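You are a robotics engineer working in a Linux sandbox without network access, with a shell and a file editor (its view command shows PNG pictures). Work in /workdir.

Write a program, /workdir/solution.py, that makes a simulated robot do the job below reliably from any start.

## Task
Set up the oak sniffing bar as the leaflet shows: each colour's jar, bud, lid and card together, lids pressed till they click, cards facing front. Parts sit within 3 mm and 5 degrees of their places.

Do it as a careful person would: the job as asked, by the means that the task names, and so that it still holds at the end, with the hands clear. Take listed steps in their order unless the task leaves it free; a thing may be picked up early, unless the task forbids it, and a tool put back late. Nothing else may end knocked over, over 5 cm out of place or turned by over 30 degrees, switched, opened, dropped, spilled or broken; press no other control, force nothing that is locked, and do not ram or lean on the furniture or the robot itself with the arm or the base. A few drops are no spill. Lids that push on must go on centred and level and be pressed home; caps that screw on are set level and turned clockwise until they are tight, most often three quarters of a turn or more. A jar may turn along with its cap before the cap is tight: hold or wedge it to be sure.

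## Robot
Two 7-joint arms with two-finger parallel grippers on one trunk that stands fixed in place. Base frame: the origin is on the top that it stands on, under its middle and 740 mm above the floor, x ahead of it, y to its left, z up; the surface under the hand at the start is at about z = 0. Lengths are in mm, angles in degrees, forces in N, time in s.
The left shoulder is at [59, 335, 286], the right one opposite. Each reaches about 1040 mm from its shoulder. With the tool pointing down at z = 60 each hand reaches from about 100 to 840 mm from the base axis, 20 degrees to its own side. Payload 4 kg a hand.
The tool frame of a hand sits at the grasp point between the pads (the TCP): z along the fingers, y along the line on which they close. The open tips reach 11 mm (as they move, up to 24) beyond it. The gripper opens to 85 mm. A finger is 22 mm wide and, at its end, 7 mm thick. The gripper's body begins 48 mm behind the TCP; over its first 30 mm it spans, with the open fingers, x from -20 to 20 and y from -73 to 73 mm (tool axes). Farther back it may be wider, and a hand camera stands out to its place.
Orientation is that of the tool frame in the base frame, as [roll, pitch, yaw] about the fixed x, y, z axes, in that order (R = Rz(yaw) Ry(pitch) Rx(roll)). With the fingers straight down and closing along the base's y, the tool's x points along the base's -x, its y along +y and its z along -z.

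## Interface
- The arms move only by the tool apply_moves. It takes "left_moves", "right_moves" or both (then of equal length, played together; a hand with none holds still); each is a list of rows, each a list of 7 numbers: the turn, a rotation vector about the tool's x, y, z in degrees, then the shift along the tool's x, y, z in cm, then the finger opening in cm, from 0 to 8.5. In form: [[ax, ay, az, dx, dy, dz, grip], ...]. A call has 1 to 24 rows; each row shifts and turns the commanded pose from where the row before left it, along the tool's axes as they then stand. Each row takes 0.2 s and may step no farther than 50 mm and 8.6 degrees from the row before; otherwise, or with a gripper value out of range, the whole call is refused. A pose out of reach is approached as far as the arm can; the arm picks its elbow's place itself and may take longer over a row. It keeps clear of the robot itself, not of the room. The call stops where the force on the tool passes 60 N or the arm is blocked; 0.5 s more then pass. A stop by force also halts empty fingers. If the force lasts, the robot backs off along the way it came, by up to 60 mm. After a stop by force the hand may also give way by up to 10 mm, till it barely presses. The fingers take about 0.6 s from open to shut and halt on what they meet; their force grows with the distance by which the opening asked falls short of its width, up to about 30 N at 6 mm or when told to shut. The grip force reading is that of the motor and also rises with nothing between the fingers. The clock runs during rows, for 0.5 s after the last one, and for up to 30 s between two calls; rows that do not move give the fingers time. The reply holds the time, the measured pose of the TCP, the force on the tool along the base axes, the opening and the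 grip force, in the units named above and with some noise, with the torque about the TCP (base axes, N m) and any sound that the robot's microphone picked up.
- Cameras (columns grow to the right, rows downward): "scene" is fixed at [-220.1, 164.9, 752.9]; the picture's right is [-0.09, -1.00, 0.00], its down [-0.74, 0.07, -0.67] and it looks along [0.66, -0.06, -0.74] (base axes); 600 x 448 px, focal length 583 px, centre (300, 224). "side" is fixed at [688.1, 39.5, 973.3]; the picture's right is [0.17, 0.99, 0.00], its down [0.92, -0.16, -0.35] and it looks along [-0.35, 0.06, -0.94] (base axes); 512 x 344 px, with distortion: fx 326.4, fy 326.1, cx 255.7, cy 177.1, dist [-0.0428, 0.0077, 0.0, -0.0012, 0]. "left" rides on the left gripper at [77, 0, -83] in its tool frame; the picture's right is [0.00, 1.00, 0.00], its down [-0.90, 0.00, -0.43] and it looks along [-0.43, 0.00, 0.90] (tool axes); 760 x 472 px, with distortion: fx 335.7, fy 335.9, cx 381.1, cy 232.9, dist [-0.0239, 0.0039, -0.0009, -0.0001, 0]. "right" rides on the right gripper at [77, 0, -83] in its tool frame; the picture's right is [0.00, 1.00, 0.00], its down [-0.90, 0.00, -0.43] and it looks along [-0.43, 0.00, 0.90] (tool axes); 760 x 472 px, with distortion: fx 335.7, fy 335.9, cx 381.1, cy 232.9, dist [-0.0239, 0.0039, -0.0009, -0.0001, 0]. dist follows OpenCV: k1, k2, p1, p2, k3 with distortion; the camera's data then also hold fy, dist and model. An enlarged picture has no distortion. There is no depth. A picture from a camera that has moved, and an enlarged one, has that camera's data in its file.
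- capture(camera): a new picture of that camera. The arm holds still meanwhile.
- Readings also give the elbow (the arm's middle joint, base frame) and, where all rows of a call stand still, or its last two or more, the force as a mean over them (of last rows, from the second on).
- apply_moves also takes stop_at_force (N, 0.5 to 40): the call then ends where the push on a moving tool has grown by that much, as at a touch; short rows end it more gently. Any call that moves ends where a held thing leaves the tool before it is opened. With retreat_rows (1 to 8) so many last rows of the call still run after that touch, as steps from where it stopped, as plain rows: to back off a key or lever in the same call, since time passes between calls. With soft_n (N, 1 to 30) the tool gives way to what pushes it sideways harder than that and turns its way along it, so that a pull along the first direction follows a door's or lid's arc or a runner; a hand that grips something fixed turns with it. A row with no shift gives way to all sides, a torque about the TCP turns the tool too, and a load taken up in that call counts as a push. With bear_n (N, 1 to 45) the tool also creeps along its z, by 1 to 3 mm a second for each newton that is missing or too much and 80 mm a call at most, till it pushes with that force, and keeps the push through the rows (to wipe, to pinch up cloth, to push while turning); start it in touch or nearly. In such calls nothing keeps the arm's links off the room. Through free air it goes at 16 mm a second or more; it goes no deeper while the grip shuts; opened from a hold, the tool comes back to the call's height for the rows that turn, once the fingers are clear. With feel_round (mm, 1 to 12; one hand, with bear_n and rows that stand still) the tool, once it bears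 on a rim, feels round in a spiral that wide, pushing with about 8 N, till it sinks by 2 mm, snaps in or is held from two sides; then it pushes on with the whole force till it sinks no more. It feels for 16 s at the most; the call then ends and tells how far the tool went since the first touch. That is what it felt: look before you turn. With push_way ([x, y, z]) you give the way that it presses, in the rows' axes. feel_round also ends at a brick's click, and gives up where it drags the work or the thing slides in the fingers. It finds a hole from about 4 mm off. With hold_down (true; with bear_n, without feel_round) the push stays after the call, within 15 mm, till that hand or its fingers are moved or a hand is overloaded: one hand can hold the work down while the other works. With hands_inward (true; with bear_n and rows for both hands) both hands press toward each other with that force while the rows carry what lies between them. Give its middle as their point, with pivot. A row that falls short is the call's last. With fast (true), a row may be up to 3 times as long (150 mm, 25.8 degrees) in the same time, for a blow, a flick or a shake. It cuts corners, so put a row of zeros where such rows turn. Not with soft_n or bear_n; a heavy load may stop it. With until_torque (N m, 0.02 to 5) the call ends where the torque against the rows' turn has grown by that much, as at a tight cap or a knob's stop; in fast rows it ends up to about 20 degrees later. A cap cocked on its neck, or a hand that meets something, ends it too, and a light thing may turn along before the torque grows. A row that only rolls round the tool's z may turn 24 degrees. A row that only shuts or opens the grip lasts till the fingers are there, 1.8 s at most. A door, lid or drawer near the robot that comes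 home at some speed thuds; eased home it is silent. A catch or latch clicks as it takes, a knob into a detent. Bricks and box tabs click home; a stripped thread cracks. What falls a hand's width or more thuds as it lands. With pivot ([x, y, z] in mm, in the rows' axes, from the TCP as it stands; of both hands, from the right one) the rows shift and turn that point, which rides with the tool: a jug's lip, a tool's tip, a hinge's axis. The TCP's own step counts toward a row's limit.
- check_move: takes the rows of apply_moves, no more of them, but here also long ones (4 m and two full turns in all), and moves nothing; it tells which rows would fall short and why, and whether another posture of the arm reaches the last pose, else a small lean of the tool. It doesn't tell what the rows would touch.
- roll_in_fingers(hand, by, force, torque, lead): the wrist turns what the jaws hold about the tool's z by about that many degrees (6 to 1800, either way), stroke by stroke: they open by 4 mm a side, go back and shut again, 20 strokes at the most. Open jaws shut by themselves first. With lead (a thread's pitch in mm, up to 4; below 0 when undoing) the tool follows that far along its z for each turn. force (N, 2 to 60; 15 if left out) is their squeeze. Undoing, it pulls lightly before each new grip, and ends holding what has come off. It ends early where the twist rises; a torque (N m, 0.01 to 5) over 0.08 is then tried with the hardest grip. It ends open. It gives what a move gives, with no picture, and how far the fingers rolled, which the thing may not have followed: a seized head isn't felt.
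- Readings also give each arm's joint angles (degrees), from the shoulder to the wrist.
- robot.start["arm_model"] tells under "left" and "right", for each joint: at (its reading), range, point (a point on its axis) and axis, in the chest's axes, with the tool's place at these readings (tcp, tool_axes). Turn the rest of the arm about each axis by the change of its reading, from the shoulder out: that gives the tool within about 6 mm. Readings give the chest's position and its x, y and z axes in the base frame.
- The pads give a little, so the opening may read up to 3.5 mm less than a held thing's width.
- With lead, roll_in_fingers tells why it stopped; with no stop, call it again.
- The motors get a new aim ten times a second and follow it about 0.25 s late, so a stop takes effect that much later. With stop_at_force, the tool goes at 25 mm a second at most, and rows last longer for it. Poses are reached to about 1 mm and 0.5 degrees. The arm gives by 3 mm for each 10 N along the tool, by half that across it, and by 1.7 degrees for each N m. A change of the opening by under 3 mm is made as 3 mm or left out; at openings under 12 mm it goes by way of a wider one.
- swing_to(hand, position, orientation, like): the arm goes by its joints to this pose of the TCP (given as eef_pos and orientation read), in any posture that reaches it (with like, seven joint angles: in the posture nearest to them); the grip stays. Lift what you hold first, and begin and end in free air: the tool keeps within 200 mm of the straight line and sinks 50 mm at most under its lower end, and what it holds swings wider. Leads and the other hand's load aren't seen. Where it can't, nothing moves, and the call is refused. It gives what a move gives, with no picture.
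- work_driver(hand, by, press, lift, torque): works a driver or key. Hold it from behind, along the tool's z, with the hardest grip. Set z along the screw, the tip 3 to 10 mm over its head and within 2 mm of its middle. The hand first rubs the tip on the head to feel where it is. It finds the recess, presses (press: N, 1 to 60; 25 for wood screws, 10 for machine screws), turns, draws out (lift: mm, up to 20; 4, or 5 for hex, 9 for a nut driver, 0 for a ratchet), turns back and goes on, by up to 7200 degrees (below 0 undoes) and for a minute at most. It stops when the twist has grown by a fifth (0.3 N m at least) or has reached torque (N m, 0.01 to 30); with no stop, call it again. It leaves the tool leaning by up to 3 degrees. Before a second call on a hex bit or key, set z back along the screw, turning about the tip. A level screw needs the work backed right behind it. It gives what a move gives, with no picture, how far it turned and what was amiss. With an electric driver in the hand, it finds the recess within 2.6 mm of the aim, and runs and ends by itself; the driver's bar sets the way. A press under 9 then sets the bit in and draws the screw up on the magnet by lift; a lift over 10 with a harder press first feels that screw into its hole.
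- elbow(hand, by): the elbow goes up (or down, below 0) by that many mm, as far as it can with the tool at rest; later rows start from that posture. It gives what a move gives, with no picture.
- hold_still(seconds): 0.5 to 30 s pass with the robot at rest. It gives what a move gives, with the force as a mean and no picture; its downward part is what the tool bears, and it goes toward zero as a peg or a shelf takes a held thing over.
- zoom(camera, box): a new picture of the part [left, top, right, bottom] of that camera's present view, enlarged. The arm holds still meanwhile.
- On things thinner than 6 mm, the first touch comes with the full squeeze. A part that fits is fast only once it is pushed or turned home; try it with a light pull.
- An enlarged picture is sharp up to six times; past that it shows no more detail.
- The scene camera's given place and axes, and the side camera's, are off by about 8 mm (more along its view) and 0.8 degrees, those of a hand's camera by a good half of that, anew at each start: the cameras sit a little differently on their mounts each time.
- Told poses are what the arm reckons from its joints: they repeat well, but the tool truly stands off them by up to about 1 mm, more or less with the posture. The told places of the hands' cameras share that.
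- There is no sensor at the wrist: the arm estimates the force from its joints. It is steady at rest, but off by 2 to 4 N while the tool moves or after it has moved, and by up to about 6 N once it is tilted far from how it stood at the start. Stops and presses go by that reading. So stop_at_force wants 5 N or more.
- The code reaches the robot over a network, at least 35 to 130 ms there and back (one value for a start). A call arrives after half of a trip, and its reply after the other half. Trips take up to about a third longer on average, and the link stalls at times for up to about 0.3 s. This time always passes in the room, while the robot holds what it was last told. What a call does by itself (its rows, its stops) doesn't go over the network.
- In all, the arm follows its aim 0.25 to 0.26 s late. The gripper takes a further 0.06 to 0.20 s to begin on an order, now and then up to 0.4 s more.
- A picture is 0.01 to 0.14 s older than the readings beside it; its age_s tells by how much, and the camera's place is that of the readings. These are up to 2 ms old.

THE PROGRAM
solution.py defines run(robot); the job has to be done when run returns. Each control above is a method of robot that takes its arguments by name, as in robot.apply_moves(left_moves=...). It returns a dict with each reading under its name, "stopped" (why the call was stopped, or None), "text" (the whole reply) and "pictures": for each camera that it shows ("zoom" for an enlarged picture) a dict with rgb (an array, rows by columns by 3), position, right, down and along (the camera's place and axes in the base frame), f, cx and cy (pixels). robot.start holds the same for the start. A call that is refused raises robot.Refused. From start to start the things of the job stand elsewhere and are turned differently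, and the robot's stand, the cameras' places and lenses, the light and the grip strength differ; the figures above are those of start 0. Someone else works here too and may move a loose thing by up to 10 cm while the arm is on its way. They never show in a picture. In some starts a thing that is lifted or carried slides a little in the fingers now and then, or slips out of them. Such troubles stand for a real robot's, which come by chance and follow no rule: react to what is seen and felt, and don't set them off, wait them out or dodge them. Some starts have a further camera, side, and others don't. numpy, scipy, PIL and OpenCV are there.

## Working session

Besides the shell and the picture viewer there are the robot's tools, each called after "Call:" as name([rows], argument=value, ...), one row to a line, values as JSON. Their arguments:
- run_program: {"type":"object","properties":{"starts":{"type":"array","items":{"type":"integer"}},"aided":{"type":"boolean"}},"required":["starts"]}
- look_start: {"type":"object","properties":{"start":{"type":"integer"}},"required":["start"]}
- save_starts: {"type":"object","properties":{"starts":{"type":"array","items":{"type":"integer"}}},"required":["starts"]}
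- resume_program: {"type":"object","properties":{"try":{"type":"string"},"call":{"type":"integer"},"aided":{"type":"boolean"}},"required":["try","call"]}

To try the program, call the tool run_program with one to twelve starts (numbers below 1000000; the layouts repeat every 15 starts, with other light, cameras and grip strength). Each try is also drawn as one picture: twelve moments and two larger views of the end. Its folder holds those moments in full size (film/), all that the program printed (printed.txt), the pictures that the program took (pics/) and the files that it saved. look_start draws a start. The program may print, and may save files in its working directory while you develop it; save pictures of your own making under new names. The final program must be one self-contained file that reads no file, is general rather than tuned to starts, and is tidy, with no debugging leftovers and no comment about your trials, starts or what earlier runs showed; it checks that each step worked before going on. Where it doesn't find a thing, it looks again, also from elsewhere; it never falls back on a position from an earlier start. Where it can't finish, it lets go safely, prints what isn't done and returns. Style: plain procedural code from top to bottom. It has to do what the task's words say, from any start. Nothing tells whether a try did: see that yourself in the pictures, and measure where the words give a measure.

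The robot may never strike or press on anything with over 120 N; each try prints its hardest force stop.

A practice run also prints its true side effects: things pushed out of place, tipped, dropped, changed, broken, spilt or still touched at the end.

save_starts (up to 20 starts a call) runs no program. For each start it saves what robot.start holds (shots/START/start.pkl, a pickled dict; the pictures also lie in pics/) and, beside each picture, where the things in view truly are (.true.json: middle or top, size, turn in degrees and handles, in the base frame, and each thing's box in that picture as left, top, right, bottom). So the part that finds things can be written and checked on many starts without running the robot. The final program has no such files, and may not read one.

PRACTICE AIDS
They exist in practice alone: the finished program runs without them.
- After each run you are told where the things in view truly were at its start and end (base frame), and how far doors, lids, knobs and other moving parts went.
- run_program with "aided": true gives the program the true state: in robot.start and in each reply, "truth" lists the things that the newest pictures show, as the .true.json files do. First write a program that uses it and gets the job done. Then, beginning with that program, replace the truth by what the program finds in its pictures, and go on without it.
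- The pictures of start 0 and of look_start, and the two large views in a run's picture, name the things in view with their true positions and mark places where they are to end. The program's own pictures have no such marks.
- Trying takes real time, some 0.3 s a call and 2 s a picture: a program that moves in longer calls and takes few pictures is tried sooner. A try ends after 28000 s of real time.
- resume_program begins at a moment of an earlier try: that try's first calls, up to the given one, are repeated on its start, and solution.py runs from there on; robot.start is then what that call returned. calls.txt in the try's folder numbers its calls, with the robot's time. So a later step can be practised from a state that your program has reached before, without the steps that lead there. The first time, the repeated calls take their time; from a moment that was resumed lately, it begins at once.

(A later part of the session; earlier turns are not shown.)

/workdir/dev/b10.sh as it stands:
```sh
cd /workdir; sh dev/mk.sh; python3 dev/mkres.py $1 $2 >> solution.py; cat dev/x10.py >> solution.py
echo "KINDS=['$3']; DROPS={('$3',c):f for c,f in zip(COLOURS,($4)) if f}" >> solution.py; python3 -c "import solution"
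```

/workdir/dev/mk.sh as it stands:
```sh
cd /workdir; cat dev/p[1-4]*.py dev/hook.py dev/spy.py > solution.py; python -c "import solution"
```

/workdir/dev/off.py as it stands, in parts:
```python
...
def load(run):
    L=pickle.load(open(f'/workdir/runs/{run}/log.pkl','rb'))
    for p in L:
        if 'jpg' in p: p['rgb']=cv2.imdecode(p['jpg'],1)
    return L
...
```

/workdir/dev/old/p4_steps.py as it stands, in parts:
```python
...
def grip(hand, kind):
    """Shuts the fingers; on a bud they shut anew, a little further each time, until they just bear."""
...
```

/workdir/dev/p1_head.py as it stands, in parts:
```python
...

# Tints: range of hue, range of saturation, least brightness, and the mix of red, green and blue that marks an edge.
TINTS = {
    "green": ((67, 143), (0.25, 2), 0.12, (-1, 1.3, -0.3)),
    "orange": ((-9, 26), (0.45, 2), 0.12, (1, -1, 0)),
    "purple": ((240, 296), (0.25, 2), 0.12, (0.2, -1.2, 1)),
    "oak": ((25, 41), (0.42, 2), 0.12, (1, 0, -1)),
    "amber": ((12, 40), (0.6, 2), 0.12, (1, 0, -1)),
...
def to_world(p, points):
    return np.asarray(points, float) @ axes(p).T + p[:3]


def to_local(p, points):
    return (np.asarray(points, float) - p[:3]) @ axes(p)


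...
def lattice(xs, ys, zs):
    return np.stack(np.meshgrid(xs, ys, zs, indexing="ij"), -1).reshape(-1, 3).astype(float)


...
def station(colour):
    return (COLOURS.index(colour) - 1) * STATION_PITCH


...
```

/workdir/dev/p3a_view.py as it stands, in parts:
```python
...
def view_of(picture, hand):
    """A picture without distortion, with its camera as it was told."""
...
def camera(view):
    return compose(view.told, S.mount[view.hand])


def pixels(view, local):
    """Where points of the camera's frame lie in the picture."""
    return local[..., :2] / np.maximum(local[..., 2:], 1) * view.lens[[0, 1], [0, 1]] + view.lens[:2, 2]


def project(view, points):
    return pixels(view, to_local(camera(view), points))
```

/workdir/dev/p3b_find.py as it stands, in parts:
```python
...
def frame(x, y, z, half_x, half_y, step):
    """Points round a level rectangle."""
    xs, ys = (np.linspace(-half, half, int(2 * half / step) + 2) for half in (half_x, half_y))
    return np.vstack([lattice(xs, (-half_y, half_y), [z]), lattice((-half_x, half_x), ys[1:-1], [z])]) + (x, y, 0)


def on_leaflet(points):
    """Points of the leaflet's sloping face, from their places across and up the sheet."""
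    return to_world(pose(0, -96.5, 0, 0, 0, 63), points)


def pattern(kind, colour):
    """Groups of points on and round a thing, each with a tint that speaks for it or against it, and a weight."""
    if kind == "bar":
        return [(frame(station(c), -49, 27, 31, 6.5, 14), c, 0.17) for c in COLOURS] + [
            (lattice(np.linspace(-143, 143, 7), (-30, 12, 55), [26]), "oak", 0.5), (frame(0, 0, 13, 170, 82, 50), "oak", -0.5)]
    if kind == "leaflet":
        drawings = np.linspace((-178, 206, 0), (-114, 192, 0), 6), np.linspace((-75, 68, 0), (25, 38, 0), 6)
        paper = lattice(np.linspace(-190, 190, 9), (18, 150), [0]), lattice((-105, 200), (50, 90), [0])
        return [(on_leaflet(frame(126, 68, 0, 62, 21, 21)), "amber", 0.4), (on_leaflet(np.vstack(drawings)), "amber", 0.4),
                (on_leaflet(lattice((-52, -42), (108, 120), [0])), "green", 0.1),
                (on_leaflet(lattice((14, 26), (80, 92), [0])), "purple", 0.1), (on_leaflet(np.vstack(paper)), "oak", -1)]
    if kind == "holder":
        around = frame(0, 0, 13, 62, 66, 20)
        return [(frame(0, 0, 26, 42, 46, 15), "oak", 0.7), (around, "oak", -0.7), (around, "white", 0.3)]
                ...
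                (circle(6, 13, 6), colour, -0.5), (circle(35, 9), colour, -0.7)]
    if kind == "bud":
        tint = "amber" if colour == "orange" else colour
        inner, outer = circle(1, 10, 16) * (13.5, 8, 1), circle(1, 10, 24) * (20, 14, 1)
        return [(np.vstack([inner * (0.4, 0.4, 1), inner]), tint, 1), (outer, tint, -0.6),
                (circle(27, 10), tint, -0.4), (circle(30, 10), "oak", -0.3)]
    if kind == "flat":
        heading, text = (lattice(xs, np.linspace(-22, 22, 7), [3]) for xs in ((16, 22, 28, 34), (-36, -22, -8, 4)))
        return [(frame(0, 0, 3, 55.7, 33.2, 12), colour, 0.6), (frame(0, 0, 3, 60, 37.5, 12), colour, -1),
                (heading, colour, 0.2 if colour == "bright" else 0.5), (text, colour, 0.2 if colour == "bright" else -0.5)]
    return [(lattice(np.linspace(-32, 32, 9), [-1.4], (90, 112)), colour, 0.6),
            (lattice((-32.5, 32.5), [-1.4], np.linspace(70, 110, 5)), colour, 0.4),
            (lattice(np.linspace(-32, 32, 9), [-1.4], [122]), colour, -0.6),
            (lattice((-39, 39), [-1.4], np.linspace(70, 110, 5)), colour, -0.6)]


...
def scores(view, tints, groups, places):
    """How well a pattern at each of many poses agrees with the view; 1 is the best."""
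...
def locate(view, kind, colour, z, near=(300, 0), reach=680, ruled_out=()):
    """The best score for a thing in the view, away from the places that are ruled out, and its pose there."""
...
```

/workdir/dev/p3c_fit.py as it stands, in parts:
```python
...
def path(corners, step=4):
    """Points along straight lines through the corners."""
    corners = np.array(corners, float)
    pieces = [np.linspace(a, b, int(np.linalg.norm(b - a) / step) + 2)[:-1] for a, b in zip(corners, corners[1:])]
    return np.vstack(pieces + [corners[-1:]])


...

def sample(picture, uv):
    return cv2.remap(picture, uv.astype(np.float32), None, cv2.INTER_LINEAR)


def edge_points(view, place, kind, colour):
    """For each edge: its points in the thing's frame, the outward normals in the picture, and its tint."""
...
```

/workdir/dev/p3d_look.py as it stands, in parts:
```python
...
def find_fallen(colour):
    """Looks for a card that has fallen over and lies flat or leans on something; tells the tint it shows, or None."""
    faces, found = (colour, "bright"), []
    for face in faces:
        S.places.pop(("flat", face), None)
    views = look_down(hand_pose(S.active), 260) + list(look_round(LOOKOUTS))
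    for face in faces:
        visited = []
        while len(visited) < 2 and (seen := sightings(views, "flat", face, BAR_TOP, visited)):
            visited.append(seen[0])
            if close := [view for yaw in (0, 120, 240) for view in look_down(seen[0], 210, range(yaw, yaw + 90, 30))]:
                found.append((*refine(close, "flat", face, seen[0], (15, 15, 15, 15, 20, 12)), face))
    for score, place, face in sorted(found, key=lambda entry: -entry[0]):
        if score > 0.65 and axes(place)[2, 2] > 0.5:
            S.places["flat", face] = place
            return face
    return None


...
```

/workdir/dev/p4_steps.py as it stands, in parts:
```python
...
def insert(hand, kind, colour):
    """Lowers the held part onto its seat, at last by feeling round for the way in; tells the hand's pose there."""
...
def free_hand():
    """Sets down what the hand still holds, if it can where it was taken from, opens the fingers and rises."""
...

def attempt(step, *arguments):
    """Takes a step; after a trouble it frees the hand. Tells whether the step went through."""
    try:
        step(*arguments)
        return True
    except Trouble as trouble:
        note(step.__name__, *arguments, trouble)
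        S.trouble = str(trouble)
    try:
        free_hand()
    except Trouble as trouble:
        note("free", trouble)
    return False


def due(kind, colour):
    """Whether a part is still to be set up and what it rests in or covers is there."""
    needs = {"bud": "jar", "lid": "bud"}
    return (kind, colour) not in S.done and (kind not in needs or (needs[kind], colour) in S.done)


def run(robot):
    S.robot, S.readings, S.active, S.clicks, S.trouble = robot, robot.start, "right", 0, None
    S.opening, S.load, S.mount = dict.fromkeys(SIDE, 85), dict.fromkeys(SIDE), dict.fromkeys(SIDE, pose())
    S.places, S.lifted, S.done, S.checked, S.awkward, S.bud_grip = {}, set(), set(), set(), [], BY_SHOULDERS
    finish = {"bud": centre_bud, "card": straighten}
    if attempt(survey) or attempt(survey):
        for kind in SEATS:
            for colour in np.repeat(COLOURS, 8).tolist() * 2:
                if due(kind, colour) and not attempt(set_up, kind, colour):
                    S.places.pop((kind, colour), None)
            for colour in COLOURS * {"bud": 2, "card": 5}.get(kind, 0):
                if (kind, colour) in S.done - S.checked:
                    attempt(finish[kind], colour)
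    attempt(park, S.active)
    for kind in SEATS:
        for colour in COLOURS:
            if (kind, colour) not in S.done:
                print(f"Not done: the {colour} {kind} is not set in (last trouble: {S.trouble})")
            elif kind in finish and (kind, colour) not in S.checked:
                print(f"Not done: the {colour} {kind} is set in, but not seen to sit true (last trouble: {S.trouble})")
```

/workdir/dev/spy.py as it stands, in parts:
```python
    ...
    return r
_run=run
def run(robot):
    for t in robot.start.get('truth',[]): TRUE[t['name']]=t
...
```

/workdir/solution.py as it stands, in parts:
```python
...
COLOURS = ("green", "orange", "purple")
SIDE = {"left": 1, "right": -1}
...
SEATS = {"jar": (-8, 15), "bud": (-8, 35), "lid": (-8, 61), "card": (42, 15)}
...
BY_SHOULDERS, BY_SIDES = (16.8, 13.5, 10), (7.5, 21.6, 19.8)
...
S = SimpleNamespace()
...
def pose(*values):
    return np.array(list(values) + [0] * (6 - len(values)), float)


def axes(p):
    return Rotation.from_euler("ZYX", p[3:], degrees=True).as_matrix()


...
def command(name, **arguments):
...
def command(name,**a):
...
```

```bash
cd /workdir; awk '($1>=174 && $1<=190)||($1>=220 && $1<=236)' runs/083_start53/trace.txt | cut -c1-190; grep -E "refine spot" runs/083_start53/said.txt | cut -c1-120
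```

```text
174 look<look_down<find_fallen<set_up l [ 223.3 -316.3  211.1 -119.8   -0.1    0.4] gap 85.1/0.1 ask 85.0 F[2.1, 1.0, -2.3] q[72, 57, -14, 32, 12, 90, -140]   
175 approach<reach_for<fetch<fetch l [ 223.3 -316.3  211.1 -119.8   -0.1    0.4] gap 85.1/0.1 ask 82.0 F[2.1, 1.0, -2.3] q[72, 57, -14, 32, 12, 90, -140]   every row is in reach
176 follow<follow<approach<reach_for l [ 217.3 -321.5  105.7   89.4   -0.6   -2.2] gap 82.0/0.1 ask 82.0 F[2.2, 0.3, -2.7] q[66, 64, -35, 43, 34, 79, 0]   
177 follow<follow<approach<reach_for l [ 216.9 -321.4   98.7   82.9   -0.6   -2.3] gap 82.0/0.0 ask 82.0 F[2.0, -0.5, -2.3] q[66, 64, -36, 44, 35, 78, 5]   
178 look<reach_for<fetch<fetch l [ 216.9 -321.4   98.7   82.9   -0.6   -2.3] gap 82.0/0.0 ask 82.0 F[2.0, -0.5, -2.3] q[66, 64, -36, 44, 35, 78, 5]   
179 shift<settle<reach_for<fetch l [ 218.1 -319.8   31.6   82.8   -0.1   -2.6] gap 82.0/0.2 ask 82.0 F[2.6, 0.2, -1.8] q[65, 68, -36, 49, 38, 70, 2]   
180 shift<settle<reach_for<fetch l [ 216.6 -321.4   31.8   83.3   -0.5   -2.7] gap 82.0/0.1 ask 82.0 F[3.1, 0.5, -2.3] q[65, 69, -36, 48, 38, 71, 2]   
181 shift<settle<reach_for<fetch l [ 218.  -320.6   31.3   83.3   -0.4   -2.7] gap 82.0/0.0 ask 82.0 F[2.8, 0.0, -2.2] q[65, 69, -36, 48, 38, 71, 2]   
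182 shift<settle<reach_for<fetch l [ 216.9 -320.2   31.1   82.7    0.1   -2.6] gap 82.0/0.1 ask 82.0 F[1.1, 0.2, -2.3] q[65, 68, -36, 49, 38, 70, 2]   
183 shift<settle<reach_for<fetch l [ 218.1 -320.6   31.5   83.3   -0.4   -2.7] gap 82.0/0.0 ask 82.0 F[0.9, -1.1, -1.7] q[65, 68, -35, 48, 38, 71, 2]   
184 look<reach_for<fetch<fetch l [ 218.1 -320.6   31.5   83.3   -0.4   -2.7] gap 82.0/0.0 ask 82.0 F[0.9, -1.1, -1.7] q[65, 68, -35, 48, 38, 71, 2]   
185 shift<settle<reach_for<fetch l [ 215.9 -319.8   31.4   81.8   -0.4   -2.3] gap 82.0/0.1 ask 82.0 F[2.7, 0.8, -0.8] q[65, 68, -36, 48, 38, 71, 3]   
186 shift<settle<reach_for<fetch l [ 217.1 -319.6   31.4   81.9   -0.4   -2.8] gap 82.0/0.1 ask 82.0 F[3.3, -0.8, -1.4] q[65, 68, -36, 49, 38, 70, 3]   
187 shift<lower<lower<fetch l [ 216.7 -319.7   13.7   81.6   -0.2   -2.4] gap 83.2/3.3 ask 82.0 F[2.2, 3.0, 4.3] q[65, 70, -35, 49, 38, 68, 3]   
188 shift<lift<free_hand<attempt l [ 216.8 -319.7   69.6   81.8   -0.4   -2.8] gap 82.0/0.0 ask 82.0 F[1.8, -0.6, -2.4] q[65, 65, -36, 47, 36, 74, 4]   
189 approach<look_down<find_fallen<set_up l [ 216.8 -319.7   69.6   81.8   -0.4   -2.8] gap 82.0/0.0 ask 85.0 F[1.8, -0.6, -2.4] q[65, 65, -36, 47, 36, 74, 4]   every row is in reach
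190 follow<follow<approach<look_down l [ 217.2 -319.   260.5  150.2   -0.1   -0.2] gap 84.8/0.0 ask 85.0 F[1.8, -0.4, -1.9] q[72, 61, -28, 17, 25, 104, -51]   
220 look<look_down<find_fallen<set_up l [ 223.2 -316.7  210.2 -120.3   -0.1    0. ] gap 85.1/0.2 ask 85.0 F[2.6, -0.2, -4.0] q[69, 58, -26, 31, 22, 92, -142]   
221 approach<reach_for<fetch<fetch l [ 223.2 -316.7  210.2 -120.3   -0.1    0. ] gap 85.1/0.2 ask 82.0 F[2.6, -0.2, -4.0] q[69, 58, -26, 31, 22, 92, -142]   every row is in reach
222 follow<follow<approach<reach_for l [ 215.4 -340.7  104.5   89.5   -0.2    1.8] gap 82.0/0.1 ask 82.0 F[3.1, -1.6, -1.7] q[66, 70, -46, 32, 41, 86, 1]   
223 follow<follow<approach<reach_for l [ 215.1 -342.1  100.    83.2   -0.1    1.7] gap 82.0/0.0 ask 82.0 F[3.5, 2.0, -3.2] q[66, 71, -46, 32, 42, 86, 7]   
224 look<reach_for<fetch<fetch l [ 215.1 -342.1  100.    83.2   -0.1    1.7] gap 82.0/0.0 ask 82.0 F[3.5, 2.0, -3.2] q[66, 71, -46, 32, 42, 86, 7]   
225 shift<settle<reach_for<fetch l [ 217.6 -340.7   31.9   83.7   -0.7    1.7] gap 82.0/0.1 ask 82.0 F[2.6, 1.4, -1.2] q[65, 75, -44, 36, 42, 79, 5]   
226 shift<settle<reach_for<fetch l [ 216.5 -340.5   33.1   84.2    0.1    2.1] gap 82.0/0.1 ask 82.0 F[3.8, 1.9, -2.8] q[64, 74, -45, 37, 42, 78, 5]   
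227 shift<settle<reach_for<fetch l [ 217.4 -342.    32.    83.7   -0.4    1.7] gap 82.0/0.1 ask 82.0 F[2.6, 0.0, -2.6] q[65, 75, -44, 36, 42, 79, 6]   
228 shift<settle<reach_for<fetch l [ 217.5 -341.8   33.2   83.6    0.1    1.7] gap 82.0/0.2 ask 82.0 F[1.9, -1.0, -2.0] q[65, 74, -45, 37, 42, 78, 5]   
229 shift<settle<reach_for<fetch l [ 216.5 -340.9   32.3   84.1   -0.4    2.1] gap 82.0/0.0 ask 82.0 F[1.3, -0.2, -1.6] q[65, 75, -45, 36, 42, 79, 5]   
230 look<reach_for<fetch<fetch l [ 216.5 -340.9   32.3   84.1   -0.4    2.1] gap 82.0/0.0 ask 82.0 F[1.3, -0.2, -1.6] q[65, 75, -45, 36, 42, 79, 5]   
231 shift<lower<lower<fetch l [ 217.  -341.4   13.1   84.3   -0.3    1.8] gap 82.9/1.3 ask 82.0 F[2.2, 3.6, 3.4] q[65, 76, -44, 37, 42, 77, 5]   
232 set_opening<fetch<fetch<set_up l [ 222.  -344.9   26.5   84.2    0.7    1.3] gap 0.0/19.8 ask 0.0 F[6.0, 0.7, 15.0] q[64, 75, -44, 37, 42, 77, 5]   
233 set_opening<free_hand<attempt<_run l [ 221.7 -345.1   27.6   84.1    0.7    1.2] gap 17.9/0.0 ask 18.0 F[2.1, 1.4, -0.8] q[65, 74, -44, 37, 42, 77, 5]   
234 shift<lift<free_hand<attempt l [ 217.9 -342.    71.    84.2   -0.3    2. ] gap 17.9/0.1 ask 18.0 F[1.2, -0.4, -2.4] q[66, 72, -44, 33, 40, 83, 6]   
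235 approach<reach_for<fetch<fetch l [ 217.9 -342.    71.    84.2   -0.3    2. ] gap 17.9/0.1 ask 22.0 F[1.2, -0.4, -2.4] q[66, 72, -44, 33, 40, 83, 6]   every row is in reach
236 follow<follow<approach<reach_for l [ 492.8 -216.7  206.2  127.6   10.2   -0.1] gap 22.1/0.0 ask 22.0 F[1.1, 2.2, -3.9] q[39, 56, -40, 43, 35, 77, -13]   
  refine spot 60 green 1 1.10 [-0.  1.  3.] [ 1. -0.] t 90
  refine spot 64 green 1 1.10 [-0.  1.  3.] [ 1. -0.] t 90
  refine spot 178 bright 1 1.00 [1. 0. 6.] [0. 3.] t 90
  refine spot 184 bright 1 1.00 [1. 1. 6.] [0. 3.] t 90
  refine spot 224 bright 1 1.00 [-0. -1.  5.] [ 0. -2.] t 90
  refine spot 230 bright 1 1.00 [ 0. -0.  5.] [ 0. -2.] t 90
  refine spot 304 bright 1 1.00 [ 1. -1.  4.] [-1.  1.] t 90
  refine spot 307 bright 1 1.00 [ 1. -1.  4.] [-1.  1.] t 90
```

```bash
cd /workdir; python3 - <<'E'
def sub(f,a,b):
    s=open(f).read(); assert s.count(a)==1,(f,a,s.count(a)); open(f,'w').write(s.replace(a,b))
sub('dev/p3d_look.py','''        if score > 0.65 and axes(place)[2, 2] > 0.5:
            S.places["flat", face] = place
''','''        if score > 0.65 and (level := axes(place)[2, 2]) > 0.5:
            S.places["flat", face] = pose(*place[:2], max(place[2], 0), place[3]) if level > 0.99 else place
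''')
s=open('dev/p4_steps.py').read()
a=s.index('def attempt(step'); b=s.index('def due(')
s=s[:a]+'''def attempt(subject, step, *arguments):
    """Takes a step; after a trouble it says so and frees the hand. Tells whether the step went through."""
    try:
        step(*arguments)
        return True
    except Trouble as trouble:
        print(f"Trouble with the {subject}: {trouble}")
    with suppress(Trouble):
        free_hand()
    return False


'''+s[b:]
a=s.index('def run(robot)')
s=s[:a]+'''def run(robot):
    S.robot, S.readings, S.active, S.clicks, S.bud_grip = robot, robot.start, "right", 0, BY_SHOULDERS
    S.opening, S.load, S.mount = dict.fromkeys(SIDE, 85), dict.fromkeys(SIDE), dict.fromkeys(SIDE, pose())
    S.places, S.lifted, S.done, S.checked, S.awkward = {}, set(), set(), set(), []
    finish = {"bud": centre_bud, "card": straighten}
    if any(attempt("survey", survey) for _ in range(3)):
        for kind in SEATS:
            for colour in np.repeat(COLOURS, 8).tolist() * 2:
                if due(kind, colour) and not attempt(f"{colour} {kind}", set_up, kind, colour):
                    S.places.pop((kind, colour), None)
            for colour in COLOURS * {"bud": 2, "card": 5}.get(kind, 0):
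                if (kind, colour) in S.done - S.checked:
                    attempt(f"{colour} {kind}", finish[kind], colour)
    attempt("arm", park, S.active)
    for kind in SEATS:
        for colour in COLOURS:
            if (kind, colour) not in S.done:
                print(f"Not done: the {colour} {kind} is not set in")
            elif kind in finish and (kind, colour) not in S.checked:
                print(f"Not done: the {colour} {kind} is set in, but not seen to sit true")
'''
open('dev/p4_steps.py','w').write(s)
s=open('dev/x10.py').read().replace("attempt(set_up,","attempt('%s %s'%(colour,kind), set_up,"); open('dev/x10.py','w').write(s)
s=open('dev/spy.py').read().replace("_run=run\n","_fh=free_hand\ndef free_hand(): print('   at',COUNT['n']); _fh()\n_run=run\n"); open('dev/spy.py','w').write(s)
E
cat > dev/final.sh <<'E'
cd /workdir; cat dev/p[1-4]*.py > solution.py; python3 -c "import solution"
E
sh dev/final.sh; awk 'length>120{print FILENAME":"FNR": "length": "$0}' dev/p[1-4]*.py; python3 -m pyflakes solution.py 2>&1 | head; python3 - <<'E'
import re,ast
s=open('/workdir/solution.py').read(); t=ast.parse(s)
names=[n.name for n in t.body if isinstance(n,(ast.FunctionDef,ast.ClassDef))]+[x.id for n in t.body if isinstance(n,ast.Assign) for tg in n.targets for x in ast.walk(tg) if isinstance(x,ast.Name)]
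print([n for n in names if len(re.findall(r'\b'+n+r'\b',s))<2], len(s.splitlines()))
E
```

```text
dev/p1_head.py:24: 121: # The kind "flat" is a card that has fallen over. Its length lies along x, and its colour is "bright" if it is face down.
dev/p3b_find.py:18: 127:             (lattice(np.linspace(-143, 143, 7), (-30, 12, 55), [26]), "oak", 0.5), (frame(0, 0, 13, 170, 82, 50), "oak", -0.5)]
dev/p3b_find.py:22: 123:         return [(on_leaflet(frame(126, 68, 0, 62, 21, 21)), "amber", 0.4), (on_leaflet(np.vstack(drawings)), "amber", 0.4),
dev/p3b_find.py:24: 121:                 (on_leaflet(lattice((14, 26), (80, 92), [0])), "purple", 0.1), (on_leaflet(np.vstack(paper)), "oak", -1)]
dev/p3b_find.py:41: 123:                 (heading, colour, 0.2 if colour == "bright" else 0.5), (text, colour, 0.2 if colour == "bright" else -0.5)]
dev/p3b_find.py:51: 121:     ignore = [(kind, colour), ("robot", None)] + [(k, c) for k in SEATS for c in COLOURS if colour in set(COLOURS) - {c}]
dev/p3b_find.py:65: 123:     turns, middles = axes(eye).T @ Rotation.from_euler("ZYX", places[:, 3:], degrees=True).as_matrix(), places[:, None, :3]
dev/p3b_find.py:96: 128:         values = np.concatenate([scores(view, tints, groups, part) for part in np.array_split(places, len(places) // 9000 + 1)])
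dev/p3d_look.py:10: 122:     return view_of(command("zoom", camera=view.hand, box=[u - 90, v - 90, u + 90, v + 90])["pictures"]["zoom"], view.hand)
dev/p3d_look.py:54: 122:     """Yields views from all sides of one thing after another that looks like the card holder, and from other lookouts."""
dev/p4_steps.py:28: 122:     """Brings an open hand right over a part, and follows it if it was moved; tells the hand and its pose for the grip."""
dev/p4_steps.py:64: 122:     """Lines a bud up without squeezing it, and grips it a little tighter each time until it holds; tells the hand's pose.
python3.13: No module named pyflakes
['run'] 1347
```

```bash
cd /workdir; python3 - <<'E'
def sub(f,a,b):
    f='dev/'+f; s=open(f).read(); assert s.count(a)==1,(f,a,s.count(a)); open(f,'w').write(s.replace(a,b))
sub('p1_head.py','''# The kind "flat" is a card that has fallen over. Its length lies along x, and its colour is "bright" if it is face down.''',
'''# The kind "flat" is a card that has fallen over. Its length lies along x; face down, its colour is "bright".''')
sub('p3b_find.py','''        return [(frame(station(c), -49, 27, 31, 6.5, 14), c, 0.17) for c in COLOURS] + [
            (lattice(np.linspace(-143, 143, 7), (-30, 12, 55), [26]), "oak", 0.5), (frame(0, 0, 13, 170, 82, 50), "oak", -0.5)]
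''','''        labels = [(frame(station(c), -49, 27, 31, 6.5, 14), c, 0.17) for c in COLOURS]
        top, around = lattice(np.linspace(-143, 143, 7), (-30, 12, 55), [26]), frame(0, 0, 13, 170, 82, 50)
        return labels + [(top, "oak", 0.5), (around, "oak", -0.5)]
''')
sub('p3b_find.py','''        return [(on_leaflet(frame(126, 68, 0, 62, 21, 21)), "amber", 0.4), (on_leaflet(np.vstack(drawings)), "amber", 0.4),
                (on_leaflet(lattice((-52, -42), (108, 120), [0])), "green", 0.1),
                (on_leaflet(lattice((14, 26), (80, 92), [0])), "purple", 0.1), (on_leaflet(np.vstack(paper)), "oak", -1)]
''','''        groups = [(frame(126, 68, 0, 62, 21, 21), "amber", 0.4), (np.vstack(drawings), "amber", 0.4),
                  (lattice((-52, -42), (108, 120), [0]), "green", 0.1),
                  (lattice((14, 26), (80, 92), [0]), "purple", 0.1), (np.vstack(paper), "oak", -1)]
        return [(to_world(LEAFLET_FACE, points), tint, weight) for points, tint, weight in groups]
''')
sub('p3b_find.py','''def on_leaflet(points):
    """Points of the leaflet's sloping face, from their places across and up the sheet."""
    return to_world(pose(0, -96.5, 0, 0, 0, 63), points)


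''','')
sub('p1_head.py','''# Tints: range of hue''','''# The pose of the leaflet's sloping face, with x across and y up the sheet.
LEAFLET_FACE = np.array([0, -96.5, 0, 0, 0, 63])

# Tints: range of hue''')
sub('p3b_find.py','''        return [(frame(0, 0, 3, 55.7, 33.2, 12), colour, 0.6), (frame(0, 0, 3, 60, 37.5, 12), colour, -1),
                (heading, colour, 0.2 if colour == "bright" else 0.5), (text, colour, 0.2 if colour == "bright" else -0.5)]
''','''        weights = (0.2, 0.2) if colour == "bright" else (0.5, -0.5)
        return [(frame(0, 0, 3, 55.7, 33.2, 12), colour, 0.6), (frame(0, 0, 3, 60, 37.5, 12), colour, -1),
                (heading, colour, weights[0]), (text, colour, weights[1])]
''')
sub('p3b_find.py','''    ignore = [(kind, colour), ("robot", None)] + [(k, c) for k in SEATS for c in COLOURS if colour in set(COLOURS) - {c}]
''','''    ignore = [(kind, colour), ("robot", None)]
    if colour in COLOURS:
        ignore += [(k, c) for k in SEATS for c in COLOURS if c != colour]
''')
sub('p3b_find.py','''    turns, middles = axes(eye).T @ Rotation.from_euler("ZYX", places[:, 3:], degrees=True).as_matrix(), places[:, None, :3]
    for points, tint, weight in groups:
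        uv = pixels(view, points @ turns.swapaxes(1, 2) + to_local(eye, middles)).astype(np.float32)
        total = total + weight * cv2.remap(tints[..., list(TINTS).index(tint)], uv, None, cv2.INTER_LINEAR).mean(1)
''','''    turns = axes(eye).T @ Rotation.from_euler("ZYX", places[:, 3:], degrees=True).as_matrix()
    for points, tint, weight in groups:
        uv = pixels(view, points @ turns.swapaxes(1, 2) + to_local(eye, places[:, None, :3]))
        total = total + weight * sample(tints[..., list(TINTS).index(tint)], uv).mean(1)
''')
sub('p3c_fit.py','''def sample(picture, uv):
    return cv2.remap(picture, uv.astype(np.float32), None, cv2.INTER_LINEAR)


''','')
sub('p3a_view.py','''    return pixels(view, to_local(camera(view), points))
''','''    return pixels(view, to_local(camera(view), points))


def sample(picture, uv):
    return cv2.remap(picture, uv.astype(np.float32), None, cv2.INTER_LINEAR)
''')
sub('p3b_find.py','''        values = np.concatenate([scores(view, tints, groups, part) for part in np.array_split(places, len(places) // 9000 + 1)])
''','''        batches = np.array_split(places, len(places) // 9000 + 1)
        values = np.concatenate([scores(view, tints, groups, batch) for batch in batches])
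''')
sub('p3d_look.py','''    return view_of(command("zoom", camera=view.hand, box=[u - 90, v - 90, u + 90, v + 90])["pictures"]["zoom"], view.hand)
''','''    reply = command("zoom", camera=view.hand, box=[u - 90, v - 90, u + 90, v + 90])
    return view_of(reply["pictures"]["zoom"], view.hand)
''')
sub('p3d_look.py','''Yields views from all sides of one thing after another that looks like the card holder, and from other lookouts.''','''Yields views from all sides of each thing that looks like the card holder, and from other lookouts.''')
sub('p4_steps.py','''Brings an open hand right over a part, and follows it if it was moved; tells the hand and its pose for the grip.''','''Brings an open hand right over a part, following it if it was moved; tells the hand and the grip's pose.''')
sub('p4_steps.py','''Lines a bud up without squeezing it, and grips it a little tighter each time until it holds; tells the hand's pose.''','''Lines a bud up gently, and grips it a little tighter each time until it holds; tells the hand's pose.''')
s=open('dev/p3c_fit.py').read().rstrip('\n')+'\n\n\n'; open('dev/p3c_fit.py','w').write(s)
for f in ('p1_head','p2_move','p3a_view','p3b_find','p3d_look'):
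    s=open(f'dev/{f}.py').read().rstrip('\n')+'\n\n\n'; open(f'dev/{f}.py','w').write(s)
s=open('dev/p4_steps.py').read().rstrip('\n')+'\n'; open('dev/p4_steps.py','w').write(s)
E
sh dev/final.sh; awk 'length>120{print FILENAME":"FNR": "length": "$0}' solution.py; cat > dev/t18.py <<'E'
import sys,pickle,importlib.util,glob; sys.path.insert(0,'/workdir')
import numpy as np, cv2
import solution as new
old=type(sys)('old'); exec(''.join(open(f).read()+'\n' for f in sorted(glob.glob('dev/old4/p[1-4]*.py'))),old.__dict__)
L=pickle.load(open('runs/075_start53/log.pkl','rb'))
for q in L[:3]:
    p=dict(q); p['rgb']=cv2.imdecode(p['jpg'],1)
    for k,c,z in [('bar',None,0),('leaflet',None,0),('holder',None,0),('jar','green',0),('lid','orange',0),('bud','purple',4),('card','green',5)]:
        r=[]
        for m in (old,new):
            m.S.mount={p['cam']:p['mount']}; m.S.places=dict(L[20]['places']); m.S.done=set(); r.append(m.locate(m.view_of(p,p['cam']),k,c,z))
        print(k,round(r[0][0],3),round(r[1][0],3),end=' | ')
    print()
E
python3 dev/t18.py; grep -c "" solution.py; grep -n "print(" solution.py
```

```text
bar 0.902 0.902 | leaflet 0.294 0.294 | holder 0.371 0.371 | jar 0.926 0.926 | lid 1.0 1.0 | bud 0.998 0.998 | card 0.433 0.433 | 
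bar 0.388 0.388 | leaflet 0.653 0.653 | holder 0.53 0.53 | jar 0.375 0.375 | lid 0.253 0.253 | bud 0.999 0.999 | card 0.854 0.854 | 
bar 0.761 0.761 | leaflet 0.3 0.3 | holder 0.295 0.295 | jar 0.741 0.741 | lid 1.0 1.0 | bud 0.843 0.843 | card 0.428 0.428 | 
1354
1323:        print(f"Trouble with the {subject}: {trouble}")
1352:                print(f"Not done: the {colour} {kind} is not set in")
1354:                print(f"Not done: the {colour} {kind} is set in, but not seen to sit true")
```

```bash
cd /workdir; mkdir -p dev/old5; cp dev/p[1-4]*.py solution.py dev/old5/; md5sum solution.py; ls runs/083_start53
```

```text
6c364daa6beb9e8ec0e3f412a3558e07  solution.py
calls.txt
film
film.png
log.pkl
pics
printed.txt
said.txt
solution.py
trace.txt
```

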